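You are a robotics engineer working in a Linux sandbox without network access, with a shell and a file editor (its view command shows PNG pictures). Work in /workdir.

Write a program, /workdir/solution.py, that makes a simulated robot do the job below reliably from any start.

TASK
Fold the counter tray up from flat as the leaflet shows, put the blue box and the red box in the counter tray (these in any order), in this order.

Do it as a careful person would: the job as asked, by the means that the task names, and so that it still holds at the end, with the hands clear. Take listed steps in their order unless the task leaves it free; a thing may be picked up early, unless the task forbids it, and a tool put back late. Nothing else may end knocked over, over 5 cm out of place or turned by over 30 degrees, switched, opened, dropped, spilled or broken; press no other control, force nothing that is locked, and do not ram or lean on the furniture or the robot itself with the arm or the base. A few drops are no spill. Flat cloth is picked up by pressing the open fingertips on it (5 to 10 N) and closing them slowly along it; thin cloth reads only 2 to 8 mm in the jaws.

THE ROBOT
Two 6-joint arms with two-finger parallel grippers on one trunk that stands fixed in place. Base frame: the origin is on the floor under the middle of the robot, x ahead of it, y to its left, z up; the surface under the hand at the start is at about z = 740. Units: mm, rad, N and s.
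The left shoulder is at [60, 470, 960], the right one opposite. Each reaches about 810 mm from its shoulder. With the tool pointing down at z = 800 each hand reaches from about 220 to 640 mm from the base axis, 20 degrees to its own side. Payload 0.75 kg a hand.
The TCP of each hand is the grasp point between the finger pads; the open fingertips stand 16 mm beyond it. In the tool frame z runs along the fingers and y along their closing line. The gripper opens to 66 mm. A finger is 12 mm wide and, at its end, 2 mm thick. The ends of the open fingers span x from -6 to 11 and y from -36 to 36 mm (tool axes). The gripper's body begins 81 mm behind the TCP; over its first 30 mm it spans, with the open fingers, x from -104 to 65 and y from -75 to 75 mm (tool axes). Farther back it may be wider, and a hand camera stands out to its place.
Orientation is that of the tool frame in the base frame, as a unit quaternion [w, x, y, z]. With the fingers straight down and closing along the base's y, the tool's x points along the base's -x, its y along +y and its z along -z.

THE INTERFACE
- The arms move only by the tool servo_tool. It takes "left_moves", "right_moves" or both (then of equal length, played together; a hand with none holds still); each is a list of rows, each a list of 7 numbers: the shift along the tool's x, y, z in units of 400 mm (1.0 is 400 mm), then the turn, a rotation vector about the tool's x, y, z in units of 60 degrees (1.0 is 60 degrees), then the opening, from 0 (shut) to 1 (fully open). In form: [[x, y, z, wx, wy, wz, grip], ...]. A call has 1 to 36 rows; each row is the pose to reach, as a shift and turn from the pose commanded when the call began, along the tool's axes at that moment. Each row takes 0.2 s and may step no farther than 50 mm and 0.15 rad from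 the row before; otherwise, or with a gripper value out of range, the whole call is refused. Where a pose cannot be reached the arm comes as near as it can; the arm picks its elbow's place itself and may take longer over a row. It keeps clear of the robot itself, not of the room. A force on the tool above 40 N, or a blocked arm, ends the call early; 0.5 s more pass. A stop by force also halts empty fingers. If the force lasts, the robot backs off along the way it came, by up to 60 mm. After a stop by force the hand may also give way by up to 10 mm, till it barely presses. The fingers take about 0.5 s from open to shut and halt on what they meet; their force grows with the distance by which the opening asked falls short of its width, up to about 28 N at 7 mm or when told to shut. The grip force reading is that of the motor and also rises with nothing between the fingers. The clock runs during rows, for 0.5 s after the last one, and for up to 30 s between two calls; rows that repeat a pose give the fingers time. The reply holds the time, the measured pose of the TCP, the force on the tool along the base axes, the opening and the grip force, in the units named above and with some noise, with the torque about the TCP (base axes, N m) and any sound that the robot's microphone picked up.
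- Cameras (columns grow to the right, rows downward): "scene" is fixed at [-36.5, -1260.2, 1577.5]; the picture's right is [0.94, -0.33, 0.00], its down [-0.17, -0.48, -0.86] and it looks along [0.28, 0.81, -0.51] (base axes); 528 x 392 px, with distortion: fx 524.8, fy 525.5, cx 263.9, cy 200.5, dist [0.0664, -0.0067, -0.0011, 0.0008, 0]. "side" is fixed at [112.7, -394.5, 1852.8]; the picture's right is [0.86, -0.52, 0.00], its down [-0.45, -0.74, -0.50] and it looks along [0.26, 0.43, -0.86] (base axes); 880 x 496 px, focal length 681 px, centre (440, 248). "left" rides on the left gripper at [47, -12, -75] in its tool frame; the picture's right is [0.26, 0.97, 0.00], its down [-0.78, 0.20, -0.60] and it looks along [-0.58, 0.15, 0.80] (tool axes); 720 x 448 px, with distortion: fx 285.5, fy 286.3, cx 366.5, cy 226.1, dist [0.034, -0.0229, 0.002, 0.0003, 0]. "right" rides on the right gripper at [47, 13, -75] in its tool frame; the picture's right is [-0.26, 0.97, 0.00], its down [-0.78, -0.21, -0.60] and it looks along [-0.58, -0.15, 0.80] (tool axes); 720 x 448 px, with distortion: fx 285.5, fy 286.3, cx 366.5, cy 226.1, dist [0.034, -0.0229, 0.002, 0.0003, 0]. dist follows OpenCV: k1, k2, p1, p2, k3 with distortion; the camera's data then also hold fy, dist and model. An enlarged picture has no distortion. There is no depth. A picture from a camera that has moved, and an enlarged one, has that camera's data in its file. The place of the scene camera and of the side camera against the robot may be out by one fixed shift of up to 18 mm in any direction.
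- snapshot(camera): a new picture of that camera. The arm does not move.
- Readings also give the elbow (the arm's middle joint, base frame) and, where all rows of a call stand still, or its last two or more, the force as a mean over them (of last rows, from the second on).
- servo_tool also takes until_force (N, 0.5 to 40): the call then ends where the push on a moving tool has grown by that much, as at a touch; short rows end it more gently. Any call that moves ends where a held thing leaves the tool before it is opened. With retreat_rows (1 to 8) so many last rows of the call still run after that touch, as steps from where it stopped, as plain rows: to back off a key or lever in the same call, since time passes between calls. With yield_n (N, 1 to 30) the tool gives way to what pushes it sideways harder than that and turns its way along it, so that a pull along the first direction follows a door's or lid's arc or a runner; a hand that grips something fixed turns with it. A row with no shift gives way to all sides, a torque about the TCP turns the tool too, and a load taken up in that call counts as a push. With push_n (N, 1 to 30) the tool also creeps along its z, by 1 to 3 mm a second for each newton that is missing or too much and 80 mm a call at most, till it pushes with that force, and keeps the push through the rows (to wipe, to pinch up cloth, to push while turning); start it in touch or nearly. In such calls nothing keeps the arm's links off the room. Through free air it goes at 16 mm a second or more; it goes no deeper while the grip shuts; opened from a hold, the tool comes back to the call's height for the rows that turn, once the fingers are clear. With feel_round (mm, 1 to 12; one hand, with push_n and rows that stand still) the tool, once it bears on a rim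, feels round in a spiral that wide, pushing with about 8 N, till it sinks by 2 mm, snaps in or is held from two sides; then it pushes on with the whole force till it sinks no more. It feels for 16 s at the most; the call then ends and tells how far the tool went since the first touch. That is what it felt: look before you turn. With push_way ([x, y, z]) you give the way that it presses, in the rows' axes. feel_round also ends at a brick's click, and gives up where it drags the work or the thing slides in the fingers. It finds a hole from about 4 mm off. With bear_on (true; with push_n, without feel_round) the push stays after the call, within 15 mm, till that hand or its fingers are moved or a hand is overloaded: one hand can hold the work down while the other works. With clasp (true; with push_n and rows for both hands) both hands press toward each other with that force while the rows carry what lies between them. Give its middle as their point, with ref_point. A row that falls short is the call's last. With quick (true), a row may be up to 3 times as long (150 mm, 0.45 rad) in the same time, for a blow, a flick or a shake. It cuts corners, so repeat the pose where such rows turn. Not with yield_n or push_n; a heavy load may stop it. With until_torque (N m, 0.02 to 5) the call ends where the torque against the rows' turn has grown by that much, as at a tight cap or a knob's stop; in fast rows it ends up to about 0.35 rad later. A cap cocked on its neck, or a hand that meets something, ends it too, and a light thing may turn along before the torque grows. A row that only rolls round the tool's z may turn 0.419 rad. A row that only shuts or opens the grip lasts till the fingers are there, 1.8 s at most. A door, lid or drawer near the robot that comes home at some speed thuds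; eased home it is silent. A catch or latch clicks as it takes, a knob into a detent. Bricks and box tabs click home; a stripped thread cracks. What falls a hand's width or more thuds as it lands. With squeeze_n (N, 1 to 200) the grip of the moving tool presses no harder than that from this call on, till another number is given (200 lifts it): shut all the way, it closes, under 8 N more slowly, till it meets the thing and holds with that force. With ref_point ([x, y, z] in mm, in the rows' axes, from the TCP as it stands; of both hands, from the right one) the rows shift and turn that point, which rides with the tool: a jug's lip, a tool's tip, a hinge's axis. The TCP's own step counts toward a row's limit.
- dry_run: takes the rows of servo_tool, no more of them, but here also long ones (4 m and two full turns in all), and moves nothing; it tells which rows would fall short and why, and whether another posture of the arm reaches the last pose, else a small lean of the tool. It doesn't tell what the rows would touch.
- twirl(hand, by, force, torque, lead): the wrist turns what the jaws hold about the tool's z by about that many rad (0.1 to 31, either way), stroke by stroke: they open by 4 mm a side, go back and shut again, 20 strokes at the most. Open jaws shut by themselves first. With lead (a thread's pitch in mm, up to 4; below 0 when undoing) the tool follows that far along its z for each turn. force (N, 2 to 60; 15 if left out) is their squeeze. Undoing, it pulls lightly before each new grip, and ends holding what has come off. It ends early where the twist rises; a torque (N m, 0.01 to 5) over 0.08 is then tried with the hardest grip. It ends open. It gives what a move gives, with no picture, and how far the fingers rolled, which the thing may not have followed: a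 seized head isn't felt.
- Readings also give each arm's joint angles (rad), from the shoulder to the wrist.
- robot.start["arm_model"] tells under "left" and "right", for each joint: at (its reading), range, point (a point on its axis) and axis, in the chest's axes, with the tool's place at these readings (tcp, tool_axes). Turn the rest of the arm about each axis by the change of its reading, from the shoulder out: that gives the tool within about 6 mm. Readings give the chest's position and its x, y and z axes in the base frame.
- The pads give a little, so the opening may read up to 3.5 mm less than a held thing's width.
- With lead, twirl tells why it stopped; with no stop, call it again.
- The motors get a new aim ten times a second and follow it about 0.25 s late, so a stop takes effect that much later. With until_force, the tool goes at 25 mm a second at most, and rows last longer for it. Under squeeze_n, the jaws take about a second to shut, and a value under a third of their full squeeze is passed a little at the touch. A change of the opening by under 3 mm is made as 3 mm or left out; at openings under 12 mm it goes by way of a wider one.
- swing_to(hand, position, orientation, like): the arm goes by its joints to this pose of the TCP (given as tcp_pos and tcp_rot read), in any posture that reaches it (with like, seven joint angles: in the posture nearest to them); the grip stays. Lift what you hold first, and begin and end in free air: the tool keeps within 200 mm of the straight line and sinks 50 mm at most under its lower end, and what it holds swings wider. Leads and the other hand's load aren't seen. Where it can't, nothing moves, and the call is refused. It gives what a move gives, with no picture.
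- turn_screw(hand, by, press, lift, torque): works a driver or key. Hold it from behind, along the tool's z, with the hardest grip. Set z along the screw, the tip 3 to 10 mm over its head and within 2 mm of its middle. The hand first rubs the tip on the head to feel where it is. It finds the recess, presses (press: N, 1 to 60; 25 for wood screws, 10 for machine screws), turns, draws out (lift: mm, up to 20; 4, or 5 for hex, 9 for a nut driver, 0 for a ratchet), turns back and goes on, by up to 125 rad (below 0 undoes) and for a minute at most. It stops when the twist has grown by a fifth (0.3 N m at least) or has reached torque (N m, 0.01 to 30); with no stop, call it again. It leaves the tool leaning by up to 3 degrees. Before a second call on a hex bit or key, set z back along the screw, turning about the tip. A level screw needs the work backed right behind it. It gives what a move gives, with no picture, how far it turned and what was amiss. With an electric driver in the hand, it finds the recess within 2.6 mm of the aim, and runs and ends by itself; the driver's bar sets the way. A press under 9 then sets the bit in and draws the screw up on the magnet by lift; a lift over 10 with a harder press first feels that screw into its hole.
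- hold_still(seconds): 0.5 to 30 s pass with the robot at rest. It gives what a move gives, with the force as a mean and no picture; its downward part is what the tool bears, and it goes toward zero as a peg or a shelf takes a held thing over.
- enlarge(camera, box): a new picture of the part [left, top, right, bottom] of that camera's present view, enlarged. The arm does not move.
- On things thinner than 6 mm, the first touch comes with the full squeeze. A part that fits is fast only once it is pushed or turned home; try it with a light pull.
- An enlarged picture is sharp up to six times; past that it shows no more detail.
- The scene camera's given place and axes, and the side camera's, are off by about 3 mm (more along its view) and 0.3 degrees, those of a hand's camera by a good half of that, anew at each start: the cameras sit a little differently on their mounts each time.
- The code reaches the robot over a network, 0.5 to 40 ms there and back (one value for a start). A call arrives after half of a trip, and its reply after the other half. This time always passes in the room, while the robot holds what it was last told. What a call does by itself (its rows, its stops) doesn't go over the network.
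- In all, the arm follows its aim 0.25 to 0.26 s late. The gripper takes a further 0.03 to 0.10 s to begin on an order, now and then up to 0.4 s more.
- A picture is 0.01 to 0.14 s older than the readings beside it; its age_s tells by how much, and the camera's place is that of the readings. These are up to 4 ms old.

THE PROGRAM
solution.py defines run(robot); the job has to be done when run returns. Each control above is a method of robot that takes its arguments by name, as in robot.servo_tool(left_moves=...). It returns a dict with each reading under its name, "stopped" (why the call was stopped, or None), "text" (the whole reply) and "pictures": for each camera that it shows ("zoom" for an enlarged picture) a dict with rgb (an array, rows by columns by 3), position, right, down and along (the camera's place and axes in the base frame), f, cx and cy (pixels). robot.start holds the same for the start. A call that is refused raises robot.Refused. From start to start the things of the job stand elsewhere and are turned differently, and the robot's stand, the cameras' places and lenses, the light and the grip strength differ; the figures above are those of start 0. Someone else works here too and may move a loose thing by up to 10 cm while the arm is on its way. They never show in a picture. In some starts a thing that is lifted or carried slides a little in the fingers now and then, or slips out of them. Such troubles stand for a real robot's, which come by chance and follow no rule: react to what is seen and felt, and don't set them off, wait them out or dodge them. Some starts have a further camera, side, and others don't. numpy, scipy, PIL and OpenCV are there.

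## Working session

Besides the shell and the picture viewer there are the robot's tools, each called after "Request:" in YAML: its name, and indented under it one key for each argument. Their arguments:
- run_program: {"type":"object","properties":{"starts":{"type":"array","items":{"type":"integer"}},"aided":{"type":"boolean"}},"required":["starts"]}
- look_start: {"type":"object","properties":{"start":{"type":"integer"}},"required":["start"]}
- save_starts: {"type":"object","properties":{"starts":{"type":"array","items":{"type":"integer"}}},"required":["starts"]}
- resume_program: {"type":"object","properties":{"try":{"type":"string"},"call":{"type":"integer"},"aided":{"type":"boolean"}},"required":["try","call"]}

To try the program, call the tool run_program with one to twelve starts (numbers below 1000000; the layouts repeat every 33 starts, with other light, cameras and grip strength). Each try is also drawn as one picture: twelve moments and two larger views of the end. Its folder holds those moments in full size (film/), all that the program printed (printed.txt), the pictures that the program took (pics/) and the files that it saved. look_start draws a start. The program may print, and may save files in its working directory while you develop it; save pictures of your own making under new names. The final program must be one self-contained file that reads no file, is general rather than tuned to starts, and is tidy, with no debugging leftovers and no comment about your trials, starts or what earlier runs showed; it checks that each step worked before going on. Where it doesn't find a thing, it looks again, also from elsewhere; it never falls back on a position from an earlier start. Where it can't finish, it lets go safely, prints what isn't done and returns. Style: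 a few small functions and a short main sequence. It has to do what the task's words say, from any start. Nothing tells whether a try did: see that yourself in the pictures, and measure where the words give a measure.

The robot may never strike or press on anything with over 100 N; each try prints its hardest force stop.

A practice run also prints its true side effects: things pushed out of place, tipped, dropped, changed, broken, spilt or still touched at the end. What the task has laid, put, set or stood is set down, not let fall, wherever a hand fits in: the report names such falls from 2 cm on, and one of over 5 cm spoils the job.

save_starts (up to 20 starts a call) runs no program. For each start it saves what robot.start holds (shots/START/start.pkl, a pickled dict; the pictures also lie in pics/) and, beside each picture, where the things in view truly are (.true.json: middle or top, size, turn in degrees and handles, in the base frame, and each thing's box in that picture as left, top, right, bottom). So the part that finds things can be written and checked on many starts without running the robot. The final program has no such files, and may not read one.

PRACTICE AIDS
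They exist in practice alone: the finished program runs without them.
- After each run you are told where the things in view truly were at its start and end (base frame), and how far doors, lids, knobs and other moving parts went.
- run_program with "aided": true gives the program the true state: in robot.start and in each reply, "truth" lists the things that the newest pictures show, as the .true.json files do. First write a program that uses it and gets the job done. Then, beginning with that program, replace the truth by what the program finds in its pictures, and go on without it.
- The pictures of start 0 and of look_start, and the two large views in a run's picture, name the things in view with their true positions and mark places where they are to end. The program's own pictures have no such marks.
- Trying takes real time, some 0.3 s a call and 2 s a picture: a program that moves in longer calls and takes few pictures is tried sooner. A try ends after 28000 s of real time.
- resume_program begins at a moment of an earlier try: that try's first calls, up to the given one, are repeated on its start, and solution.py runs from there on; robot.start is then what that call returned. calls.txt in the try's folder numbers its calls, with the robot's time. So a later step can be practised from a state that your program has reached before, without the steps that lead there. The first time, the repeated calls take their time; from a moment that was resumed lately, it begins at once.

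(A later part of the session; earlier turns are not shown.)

View /workdir/v/a.png

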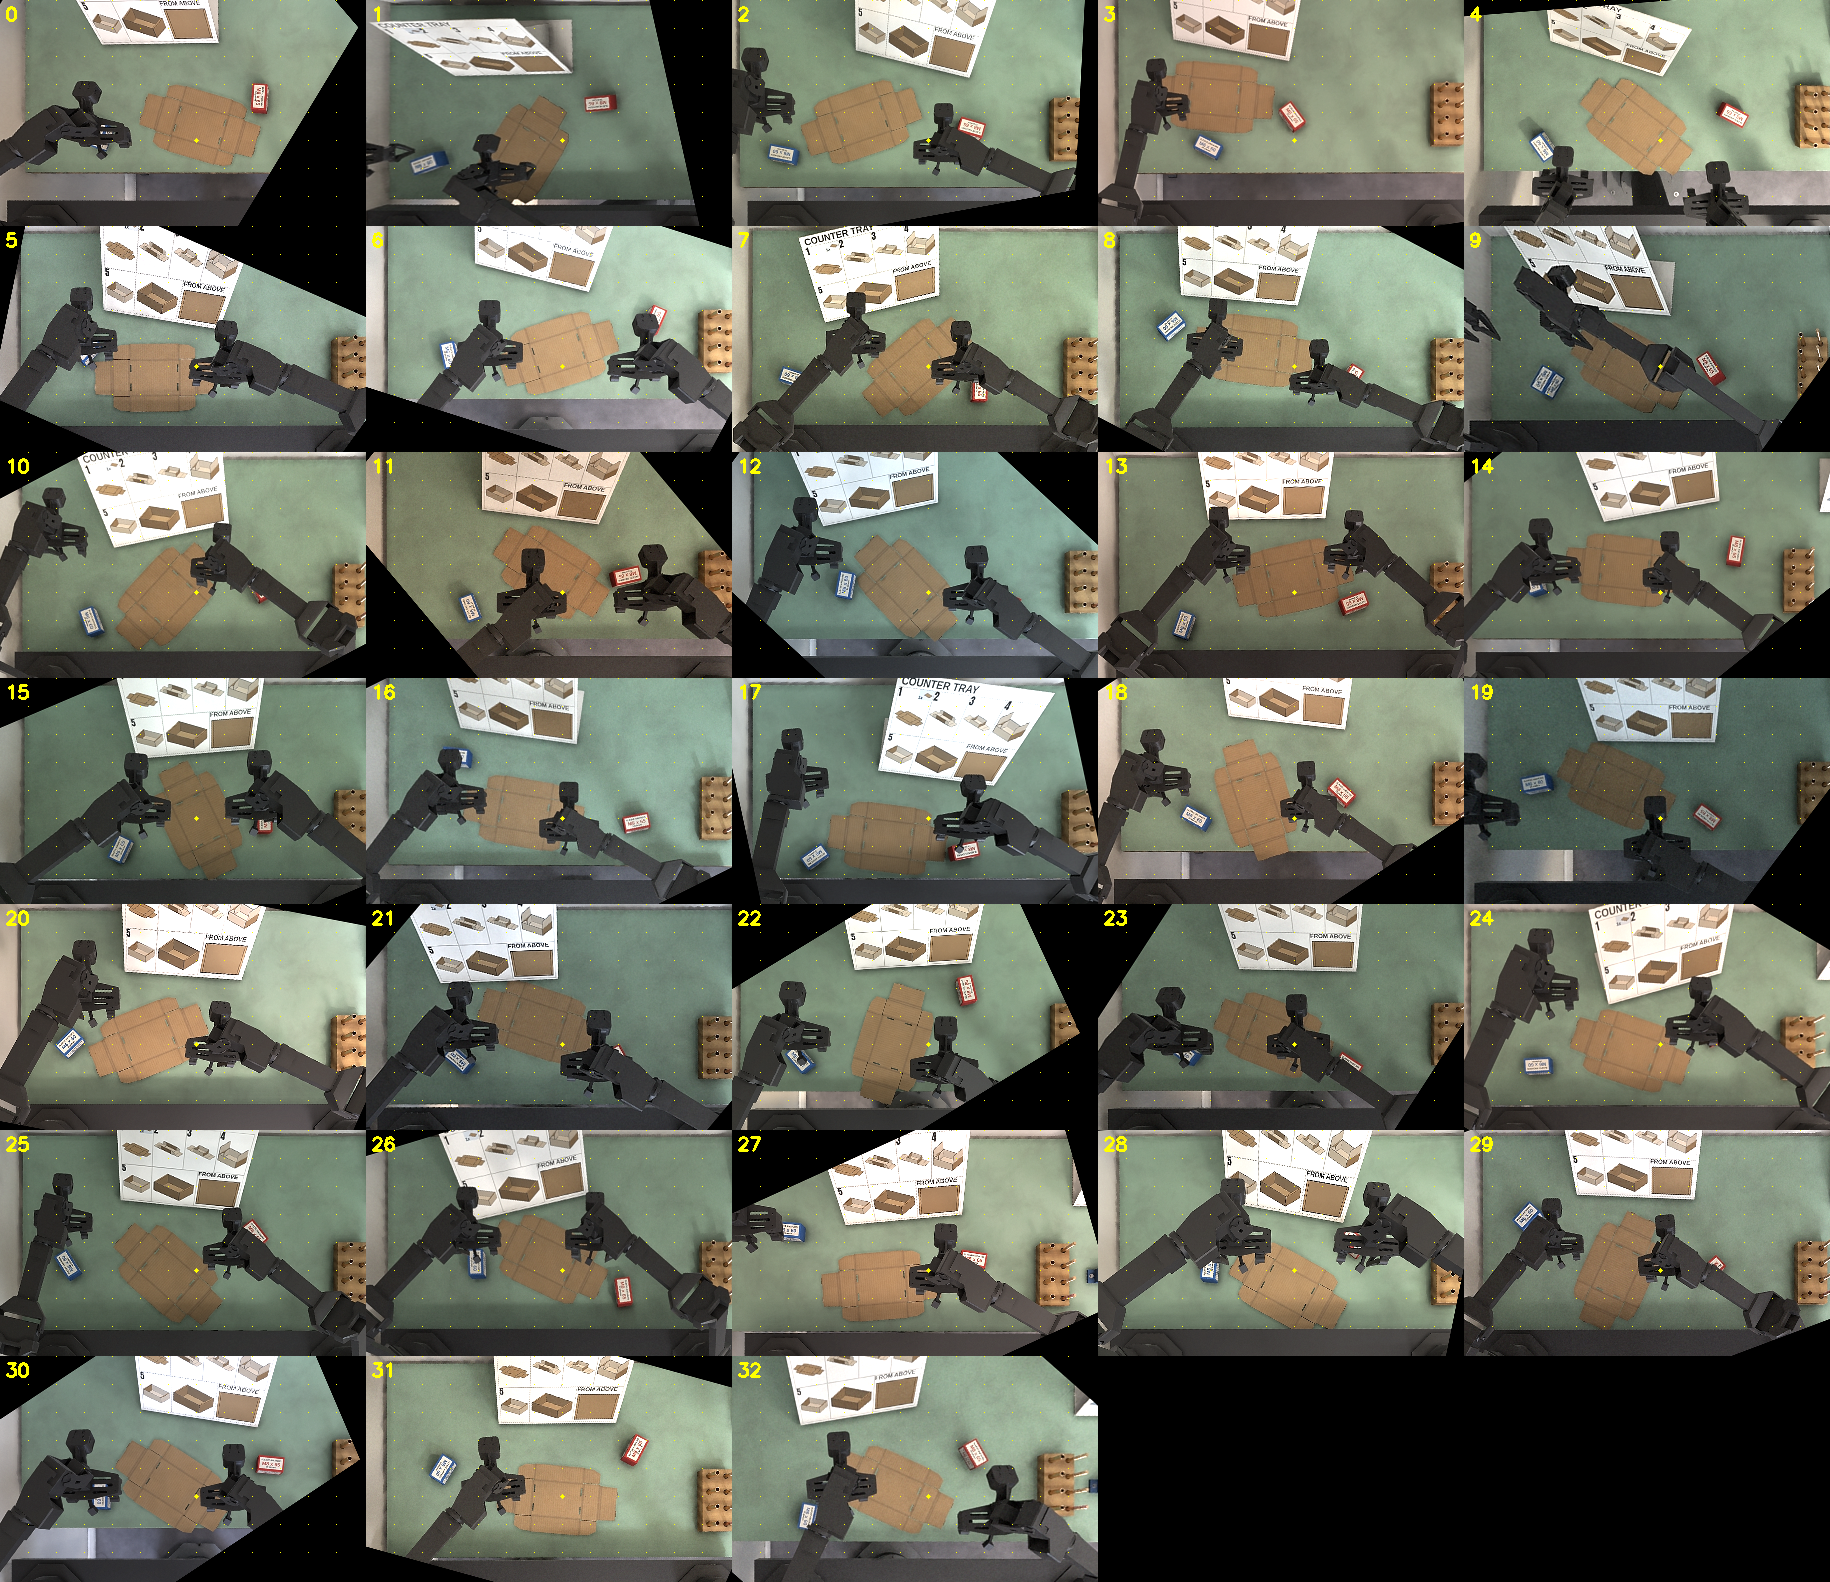

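```bash
cd /workdir; ls; cat kin.py; cat lib1.py
```

```text
an1.py
an2.py
an3.py
an4.py
an5.py
cal.pkl
e1.py
e2.py
e3.py
e4.py
e5.py
fake.py
kin.py
last.sh
lib0.py
lib1.py
log.pkl
mont.py
pics
pnp.py
runs
shots
solution.py
start0
summ.py
v
vis0.py
import numpy as np
from scipy.spatial.transform import Rotation as Rot
def Rx(a): c,s=np.cos(a),np.sin(a); return np.array([[1,0,0],[0,c,-s],[0,s,c]])
def Ry(a): c,s=np.cos(a),np.sin(a); return np.array([[c,0,s],[0,1,0],[-s,0,c]])
def Rz(a): c,s=np.cos(a),np.sin(a); return np.array([[c,-s,0],[s,c,0],[0,0,1]])
L1,L2,L3=305.85,300.,199.7
def fk(h,q,full=False):
    s=-1 if h=='left' else 1
    p0=np.array([60,-470.*s,960]); R=Rz(s*q[0])@Ry(q[1]); p1=p0+R[:,2]*L1
    R=R@Ry(q[2]); p2=p1+R[:,2]*L2
    R=R@Rz(s*q[3])@Ry(q[4])@Rz(s*q[5])
    if full: return p0,p1,p2,p2+R[:,2]*L3,R
    return p2+R[:,2]*L3,R
def ik(h,p,R,near=None):
    s=-1 if h=='left' else 1
    w=p-R[:,2]*L3-np.array([60,-470.*s,960]); a=np.arctan2(w[1],w[0]); r=np.hypot(w[0],w[1]); d=np.linalg.norm(w)
    c=(d*d-L1*L1-L2*L2)/(2*L1*L2)
    if abs(c)>1: return None
    e=np.arccos(c); sh=np.arctan2(r,w[2])-np.arctan2(L2*np.sin(e),L1+L2*c)
    M=(Rz(a)@Ry(sh+e)).T@R
    out=[]
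    for f in (1,-1):
        q=np.array([s*a,sh,e,s*np.arctan2(f*M[1,2],f*M[0,2]),f*np.arccos(np.clip(M[2,2],-1,1)),s*np.arctan2(f*M[2,1],-f*M[2,0])])
        out.append(q)
    if near is None: return out[0]
    return min(out,key=lambda q:np.abs(q-near).sum())
def jq(r,h): return np.array(r[h+'_joint angles'])[[0,1,3,4,5,6]]+[0,0.19595,-0.19595,0,-0.0008,0]
def jac(h,q,pt=np.zeros(3)):
    p,R=fk(h,q); p=p+R@pt; J=np.zeros((6,6))
    for j in range(6):
        d=np.zeros(6); d[j]=1e-5; p2,R2=fk(h,q+d)
        J[:3,j]=(p2+R2@pt-p)/1e-5/1000; J[3:,j]=Rot.from_matrix(R2@R.T).as_rotvec()/1e-5
    return J
import pickle,time
np.set_printoptions(suppress=True,linewidth=200,precision=1)
X,Y,Z=np.eye(3)
def unit(v):
    v=np.asarray(v,float); return v/np.linalg.norm(v)
def qmat(q): return Rot.from_quat([q[1],q[2],q[3],q[0]]).as_matrix()
def rot(axis,deg): return Rot.from_rotvec(unit(axis)*np.radians(deg)).as_matrix()
def frame(z,y):
    z=unit(z); y=np.asarray(y,float); y=unit(y-z*(y@z)); return np.column_stack([np.cross(y,z),y,z])
def aim(az,el):
    a,e=np.radians([az,el]); return np.array([np.cos(a)*np.cos(e),np.sin(a)*np.cos(e),-np.sin(e)])
BIAS=np.array([0,-5,0,-4,-4,3])/1000; BAND=np.array([3,20,9,6,7,5])/1000
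KP=np.array([60,265,227,15,37,10.])
class Arm:
    def __init__(s,h,r,cal):
        s.h=h; s.dq=np.array(cal[:6])/1000; s.dt=np.array(cal[6:9],float)
        s.read(r); s.cmd=(np.array(r[h+'_tcp_pos']),qmat(r[h+'_tcp_rot'])); s.goal=s.q.copy(); s.dir=np.zeros(6); s.trim=np.zeros(6); s.push=np.zeros(3); s.w=min(66,s.width)
    def read(s,r):
        s.q=jq(r,s.h); s.F=np.array(r[s.h+'_ft_force']); s.width=r[s.h+'_gripper_width']
    def pose(s,q=None):
        p,R=fk(s.h,(s.q if q is None else q)+s.dq); return p+R@(s.dt+[1,0,16]),R
    def joints(s,p,R,near):
        q=ik(s.h,p-R@(s.dt+[1,0,16]),R,near+s.dq)
        if q is None: raise ValueError(f'unreachable {s.h} {p}')
        return q-s.dq
    def row(s,q):
        s.dir=np.clip(s.dir+(q-s.goal)/0.002,-1,1); s.goal=q
        tau=jac(s.h,q,np.array([0,0,16.]))[:3].T@s.push
        return fk(s.h,q+BIAS+BAND*s.dir+s.trim+tau/KP)
class Rig:
    def __init__(s,robot,cal):
        s.robot=robot; s.last=robot.start; s.log=[]
        s.a={h:Arm(h,robot.start,cal[h]) for h in('left','right')}
        s.locate()
    def locate(s):
        T=s.truth(); t=T['counter tray']; yaw=(t['yaw'])%180-90
        s.o=np.array([*t['centre'][:2],740.]); s.M=rot(Z,yaw)
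    def note(s,r,tag=''):
        s.last={**s.last,**r}
        s.log.append((tag,{k:v for k,v in r.items() if k!='pictures'},{h:(a.cmd,a.goal,a.dir) for h,a in s.a.items()}))
        pickle.dump(s.log,open('log.pkl','wb'))
        for l in r['text'].split('\n'):
            if any(w in l for w in('sound','click','thud','heard','short')): print('   >>',l)
    def tip(s,h,q=None):
        p,R=s.a[h].pose(q); return s.M.T@(p-s.o),s.M.T@R
    def move(s,step=20,turn=0.08,hold=0,tag='',opts={},**way):
        """way: hand -> list of (tip middle in tray frame,R,width)"""
        n=len(next(iter(way.values()))); rows={h:[] for h in way}
        for i in range(n):
            prev={h:s.tip(h,s.a[h].goal) for h in way}; k=1
            for h in way:
                p,R,g=way[h][i]
                k=max(k,np.linalg.norm(p-prev[h][0])/step,Rot.from_matrix(prev[h][1].T@R).magnitude()/turn)
            k=int(np.ceil(k-1e-6))
            for h in way:
                a=s.a[h]; p,R,g=way[h][i]; p=np.asarray(p,float); p0,R0=prev[h]
                rv=Rot.from_matrix(R0.T@R).as_rotvec()
                for j in range(1,k+1):
                    rows[h].append((*a.row(a.joints(s.o+s.M@(p0+(p-p0)*j/k),s.M@R0@Rot.from_rotvec(rv*j/k).as_matrix(),a.goal)),a.w+(g-a.w)*j/k))
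                a.w=g
        for h in way: rows[h]+=[rows[h][-1]]*hold
        return s.send(rows,tag,opts)
    def send(s,rows,tag='',opts={}):
        fine={h:[] for h in rows}; prev={h:s.a[h].cmd for h in rows}
        for i in range(len(next(iter(rows.values())))):
            rv={h:Rot.from_matrix(prev[h][1].T@rows[h][i][1]).as_rotvec() for h in rows}
            k=int(np.ceil(max(max(1,np.linalg.norm(rv[h])/.145,np.linalg.norm(rows[h][i][0]-prev[h][0])/48) for h in rows)))
            for h in rows:
                p,R,g=rows[h][i]; p0,R0=prev[h]
                fine[h]+=[(p0+(p-p0)*j/k,R0@Rot.from_rotvec(rv[h]*j/k).as_matrix(),g) for j in range(1,k+1)]; prev[h]=(p,R)
        rows=fine
        N=len(next(iter(rows.values())))
        for i in range(0,N,36):
            args={}
            for h in rows:
                p0,R0=s.a[h].cmd
                args[h+'_moves']=[[float(x) for x in [*(R0.T@(p-p0)/400),*(Rot.from_matrix(R0.T@R).as_rotvec()/np.radians(60)),np.clip(g/66,0,1)]] for p,R,g in rows[h][i:i+36]]
                s.a[h].cmd=rows[h][i:i+36][-1][:2]
            r=s.robot.servo_tool(**args,**opts)
            for a in s.a.values(): a.read(r)
            s.note(r,tag)
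            if r['stopped']: raise RuntimeError('STOP '+tag+r['stopped'])
        return r
    def settle(s,h,tol=0.8,n=3):
        a=s.a[h]
        for i in range(n):
            if np.linalg.norm(a.pose()[0]-a.pose(a.goal)[0])<tol: break
            e=a.goal-a.q; e=np.where(np.abs(e)>0.0012,e,0)
            same=e*a.dir>0.9*np.abs(e)
            a.trim=np.clip(a.trim+np.where(same,e,0),-.015,.015); a.dir=np.where(e!=0,np.sign(e),a.dir)
            s.send({h:[(*a.row(a.goal),a.w)]})
    def press(s,h,F):
        a=s.a[h]; a.push=s.M@np.array(F,float); a.goal=a.q.copy()
        a.dir=np.clip(jac(h,a.q)[:3].T@a.push/KP/0.003,-1,1)
        s.send({h:[(*a.row(a.goal),a.w)]})
    def show(s,h,tag=''):
        a=s.a[h]; p,R=s.tip(h)
        print(tag,h[0],p-R[:,1]*np.sign(R[2,1])*a.width/2,'err',p-s.tip(h,a.goal)[0],'F',(s.M.T@a.F).round(),s.angles())
    def truth(s):
        return {t['name'].replace('counter tray ',''):t for t in s.last['truth']}
    def angles(s):
        T=s.truth(); t=T['counter tray']; L,R,N,F=('left','right','front','back') if t['yaw']<0 else ('right','left','back','front')
        g=lambda n:'%.0f'%T[n]['now'] if n in T else '?'
        end=lambda e:f"{g(e+' '+N+' ear')},{g(e+' '+F+' ear')}|{g(e+' outer wall')},{g(e+' wall top')},{g(e+' inner wall')}"
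        return f"N{g(N+' wall')} F{g(F+' wall')} L[{end(L)}] R[{end(R)}] @{(s.M.T@(t['centre']-s.o)).round()} {t['yaw']%180-90:.0f} t{t['tilt']}"
    def pic(s,cam='scene',at=(0,0,30),r=200):
        c=s.robot.start['pictures'][cam]; d=s.o+s.M@np.array(at)-c['position']; z=d@c['along']
        u,v=c['cx']+c['f']*(d@c['right'])/z,c['cy']+c['f']*(d@c['down'])/z; k=c['f']*r/z; H,W=c['rgb'].shape[:2]
        s.robot.enlarge(camera=cam,box=[int(max(0,u-k)),int(max(0,v-k*H/W)),int(min(W,u+k)),int(min(H,v+k*H/W))])
def finger(p,z,n,w=66,flip=1):
    """pose that puts the tip of the finger whose pad faces n at p"""
    R=frame(z,flip*np.asarray(n,float)); return np.asarray(p,float)+flip*R[:,1]*w/2,R,w
CAL13={'left':[15,9.6,-12.1,-24.8,13.7,38.2,-2.1,-.3,2.1],'right':[-4.4,13.2,-23.7,4.1,34.9,30.2,-2.4,1,3.3]}
```

```bash
cd /workdir; cat e5.py; cat fake.py; cat pnp.py; cat an3.py; cat vis0.py; cat last.sh; ls runs
```

```text
def run(robot):
    G=Rig(robot,CAL13)
    H=frame(aim(75,50),aim(165,0))
    z=aim(-90,40); S=lambda x,y,zz,z=z:finger([x,y,zz],z,Z,66,-1)
    G.move(right=[([-25,-50,120],H,66)],left=[S(-87,160,100)])
    G.move(right=[([-25,-50,6],H,66)],left=[S(-87,160,10)])
    for f in (8,18): G.press('right',[0,0,-f])
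    G.locate()
    G.move(left=[S(-87,160,20),S(-87,149,10),S(-87,149,0)])
    G.move(left=[S(-87,139,0)],step=3); G.show('left')
    G.press('left',[0,-7,-1]); G.show('left')
    p,R=G.tip('left')
    for zz in (2,4,7,11,16):
        G.move(left=[(p+[0,-zz*zz/118,zz],R,66)],step=2); G.show('left',zz)
    robot.enlarge(camera='left',box=[380,130,540,230])
    G.a['left'].push*=0
    A=lambda d,r=45:S(-87,87.5+r*np.cos(np.radians(d)),1.5+r*np.sin(np.radians(d)))
    def sweep(a,b): G.move(left=[A(e) for e in np.linspace(a,b,8)]); print(b,G.angles())
    sweep(20,125); sweep(125,50); sweep(50,125); sweep(125,50); sweep(50,125)
    G.note(robot.hold_still(seconds=30)); sweep(125,50); sweep(50,145)
    for y,zz in ((50,20),(50,14),(50,9),(50,5),(50,2)):
        G.move(left=[S(-87,y,zz)]); G.show('left')
    G.pic()
    G.move(left=[S(-87,50,25)]); sweep(145,70)
    G.pic()
"""kinematics-only dry check of solution.py"""
import pickle,sys,json,glob,runpy
from kin import *
from lib0 import qmat
class Fake:
    class Refused(Exception): pass
    def __init__(s,n):
        s.start=pickle.load(open(f'shots/{n}/start.pkl','rb')); T={}
        for f in glob.glob(f'shots/{n}/pics/*.true.json'):
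            for t in json.load(open(f))['things']: T[t['name']]=t
        s.start['truth']=list(T.values()); s.r=dict(s.start,text='')
        s.c={h:(np.array(s.r[h+'_tcp_pos']),qmat(s.r[h+'_tcp_rot'])) for h in('left','right')}; s.n=0; s.ext={h:[] for h in s.c}
    def servo_tool(s,**k):
        s.n+=1
        for h in s.c:
            if h+'_moves' not in k: continue
            p0,R0=s.c[h]; q=jq(s.r,h); pp,RR=p0,R0
            for r in k[h+'_moves']:
                p=p0+R0@r[:3]*400; R=R0@Rot.from_rotvec(np.array(r[3:6])*np.radians(60)).as_matrix()
                if np.linalg.norm(p-pp)>50 or Rot.from_matrix(RR.T@R).magnitude()>.15: print('!! row too long',s.n,file=sys.stderr)
                pp,RR=p,R; q2=ik(h,p,R,q)
                if np.abs(q2-q).max()>.35: print('!! joint jump',s.n,h,q.round(2),q2.round(2),file=sys.stderr)
                q=q2; s.ext[h].append(q)
            s.c[h]=(p,R); s.r[h+'_joint angles']=np.insert(q-[0,0.19595,-0.19595,0,-0.0008,0],2,0); s.r[h+'_gripper_width']=r[6]*66
        return dict(s.r)
    def __getattr__(s,n): return lambda **k:dict(s.r)
import io,contextlib
F=Fake(int(sys.argv[1]))
with contextlib.redirect_stdout(io.StringIO()): runpy.run_path('solution.py')['run'](F)
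print('calls',F.n)
for h,e in F.ext.items():
    if e: print(h,np.min(e,0).round(2),np.max(e,0).round(2))
from vis0 import *
from scipy.optimize import least_squares
from scipy.spatial.transform import Rotation as Rot
from scipy.ndimage import map_coordinates
SEG=[((0,121.3),(87.5,121.3)),((87.5,119.5),(122,117)),((122,117),(146.5,103.5)),((146.5,103.5),(146.5,70)),((150,61.3),(210.3,57.7)),((210.3,57.7),(210.3,46)),((213.5,44),(213.5,23)),((210.3,21),(210.3,0))]
def outline(step=5):
    P=[];N=[]
    for a,b in SEG:
        a,b=np.array(a),np.array(b); L=np.linalg.norm(b-a); n=max(1,int(L/step)); t=(b-a)/L
        for i in range(n):
            for s in([1,1],[1,-1],[-1,1],[-1,-1]):
                P.append((a+(b-a)*(i+.5)/n)*s); N.append(np.array([-t[1],t[0]])*s)
    return np.array(P),np.array(N)
def chroma(c):
    im=cv2.GaussianBlur(c['rgb'].astype(np.float32),(0,0),0.7)
    return (im[...,0]-im[...,1])/(im[...,0]+im[...,1]+30)
def fitcam(c,ctr,yaw,pose=None,spans=(40,30,20,10,6,4,4)):
    P,N=outline(); a=np.radians(yaw); M=np.array([[np.cos(a),np.sin(a),0],[-np.sin(a),np.cos(a),0]])
    P=P@M+[ctr[0],ctr[1],743]; N=N@M
    p0,R0=pose or (c['position'],camR(c)); B=chroma(c)
    P[:,2]=np.where(((p0-P)*N).sum(1)>0,741,743)
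    mk=lambda x:(p0+x[:3],Rot.from_rotvec(x[3:]/200).as_matrix()@R0)
    x=np.zeros(6); H,W=B.shape
    for sp in spans:
        ps=mk(x); u=project(c,P,ps); t=project(c,P+np.cross([0,0,1],N),ps)-u; n=np.stack([-t[:,1],t[:,0]],1); n/=np.linalg.norm(n,axis=1)[:,None]
        n*=np.sign(((project(c,P+N,ps)-u)*n).sum(1))[:,None]
        s=np.arange(-sp-4,sp+4.1,.5); Q=u[:,None]+n[:,None]*s[None,:,None]-.5
        V=map_coordinates(B,[Q[...,1],Q[...,0]],order=1,cval=0)
        ins,out=V[:,:-16],V[:,16:]; g=V[:,6:-10]-V[:,10:-6]
        g=g*((ins>0.04)&(out<-0.04)); i=g.argmax(1); ok=(g.max(1)>0.03)&((P-ps[0])@ps[1][:,2]>30)
        i=np.clip(i,1,g.shape[1]-2); k=np.arange(len(i)); a_,b_,c_=g[k,i-1],g[k,i],g[k,i+1]; e=u+n*(s[8:-8][i]+.25*np.clip((c_-a_)/(2*b_-a_-c_+1e-9),-2,2))[:,None]
        if ok.sum()<20: return None
        f=lambda x:np.r_[((project(c,P[ok],mk(x))-e[ok])*n[ok]).sum(1),x*sp/200]
        r=least_squares(f,x,loss='cauchy',f_scale=sp/6); x=r.x
    cov=np.linalg.inv(r.jac.T@r.jac)
    return mk(x),int((np.abs(r.fun[:-6])<1).sum()),np.median(np.abs(r.fun[:-6])),np.sqrt(np.diag(cov)),e[ok],project(c,P,mk(x))
if __name__=='__main__':
    import glob,pickle
    from kin import *
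    from lib0 import qmat
    np.set_printoptions(suppress=True,linewidth=200,precision=1)
    data={}
    for d in sorted(glob.glob('runs/007*')):
        log=pickle.load(open(d+'/log.pkl','rb')); T={t['name']:t for t in log[0][1]['truth']}
        a,b=[np.array(T[f'counter tray {s} inner wall']['handles'][0]) for s in('left','right')]
        yaw=np.degrees(np.arctan2(*(b-a)[1::-1])); ctr=(a+b+T['counter tray']['centre'])/3
        for h in('left','right'):
            print(d,h,ctr,yaw)
            fs=sorted(glob.glob(d+f'/pics/*_{h}.png'))[1:]; k=0
            for tag,r,cmd in log:
                if 'time' in r: last=r;lt=tag
                if tag!='snap'+h: continue
                c=load(fs[k]);k+=1; o=fitcam(c,ctr,yaw)
                if o is None: print('fail');continue
                (p,R),n,res,sd,_,_=o; E=R@camR(c).T; tp=np.array(last[h+'_tcp_pos']); TR=qmat(last[h+'_tcp_rot']); q=jq(last,h)
                tt=p+E@(tp-c['position']); A=Rz((-1 if h=='left' else 1)*q[0])
                if k<8: print('%2s'%lt,n,'%.2f'%res,'dp(rad,tan,z)',A.T@(tt-tp),'rot',np.degrees(A.T@Rot.from_matrix(E).as_rotvec()),'q',q)
                if n>50 and res<.5: data.setdefault((d,h),[]).append((q,tp,TR,tt,E@TR,lt))
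    pickle.dump(data,open('cal.pkl','wb'))
from kin import *
import pickle
from scipy.optimize import least_squares
np.set_printoptions(suppress=True,linewidth=200,precision=1)
D=pickle.load(open('cal.pkl','rb'))
def model(h,q,x,m):
    p0,p1,p2,p3,R=fk(h,q,True); a=np.r_[(p2-p0)[:2],0]; a/=np.linalg.norm(a)
    dq=x[:6]/1000
    if m>=2:
        c=p2+R[:,2]*90; tq=np.cross(c-p2,[0,0,-1])/90
        ax4=(p2-p1)/300*(-1 if h=='left' else 1); ax5=np.cross(p2-p1,R[:,2]); ax5/=np.linalg.norm(ax5)
        dq=dq+np.array([0,x[12]*((.4*p1+.6*c-p0)@a)/300,x[13]*((c-p1)@a)/300,x[14]*(tq@ax4),x[15]*(tq@ax5),0])/1000
    p,R=fk(h,q+dq)
    if m>=1: p=p+R@x[6:9]; R=R@Rot.from_rotvec(x[9:12]/1000).as_matrix()
    return p,R
for (d,h),rows in D.items():
  rows=[r for r in rows if np.linalg.norm(r[3]-r[1])<25]
  for m in(0,1,2):
    def f(x):
        o=[]
        for q,tp,TR,tt,RT,lt in rows:
            p,R=model(h,q,x,m); o.append(np.r_[tt-p,100*Rot.from_matrix(RT@R.T).as_rotvec()])
        return np.r_[np.ravel(o),x[:6]/60,x[6:9]/3,x[9:12]/6,x[12:]/40]
    r=least_squares(f,np.zeros(16),loss='soft_l1'); e=r.fun[:-16].reshape(-1,6)
    print(d[-7:],h,m,len(rows),'med',1.48*np.median(np.abs(e),0),'x',r.x)
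import json,cv2,numpy as np
def load(f):
    c=json.load(open(f[:-4]+'.json')); c={k:(np.array(v,float) if isinstance(v,list) else v) for k,v in c.items()}
    c['rgb']=cv2.imread(f)[:,:,::-1].copy(); return c
def camR(c):
    M=np.column_stack([c['right'],c['down'],c['along']]); u,_,v=np.linalg.svd(M); return u@v
def project(c,P,pose=None):
    p,R=pose if pose is not None else (c['position'],camR(c))
    d=(np.asarray(P,float)-p)@R; z=np.maximum(d[...,2],1e-3); x,y=d[...,0]/z,d[...,1]/z
    if 'dist' in c:
        k1,k2,p1,p2,k3=c['dist']; r=np.minimum(x*x+y*y,3.0); s=1+k1*r+k2*r*r+k3*r**3
        x,y=x*s+2*p1*x*y+p2*(r+2*x*x),y*s+p1*(r+2*y*y)+2*p2*x*y
    return np.stack([c['cx']+c['f']*x,c['cy']+c.get('fy',c['f'])*y],-1)
def rectify(c,ctr,yaw,hw,hh,k,z=743,pose=None):
    u,v=np.meshgrid(np.arange(-hw*k,hw*k+1)/k,-np.arange(-hh*k,hh*k+1)/k); a=np.radians(yaw)
    P=np.stack([ctr[0]+u*np.cos(a)-v*np.sin(a),ctr[1]+u*np.sin(a)+v*np.cos(a),u*0+z],-1)
    m=project(c,P,pose).astype(np.float32)-0.5
    return cv2.remap(c['rgb'],m[...,0],m[...,1],cv2.INTER_CUBIC)
#!/bin/bash
# montage of the pictures that the newest run took: last.sh cols width [pattern]
d=$(ls -dt runs/* | head -1); python3 mont.py v/a.png ${1:-4} ${2:-480} $(ls $d/pics/*${3}*.png | grep -v /000_); echo $d
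003_start5
004_start31
005_start5
006_start13
006_start26
006_start6
007_start13
007_start6
008_start13
009_start13
010_start13
011_start13
012_start13
013_start13
```

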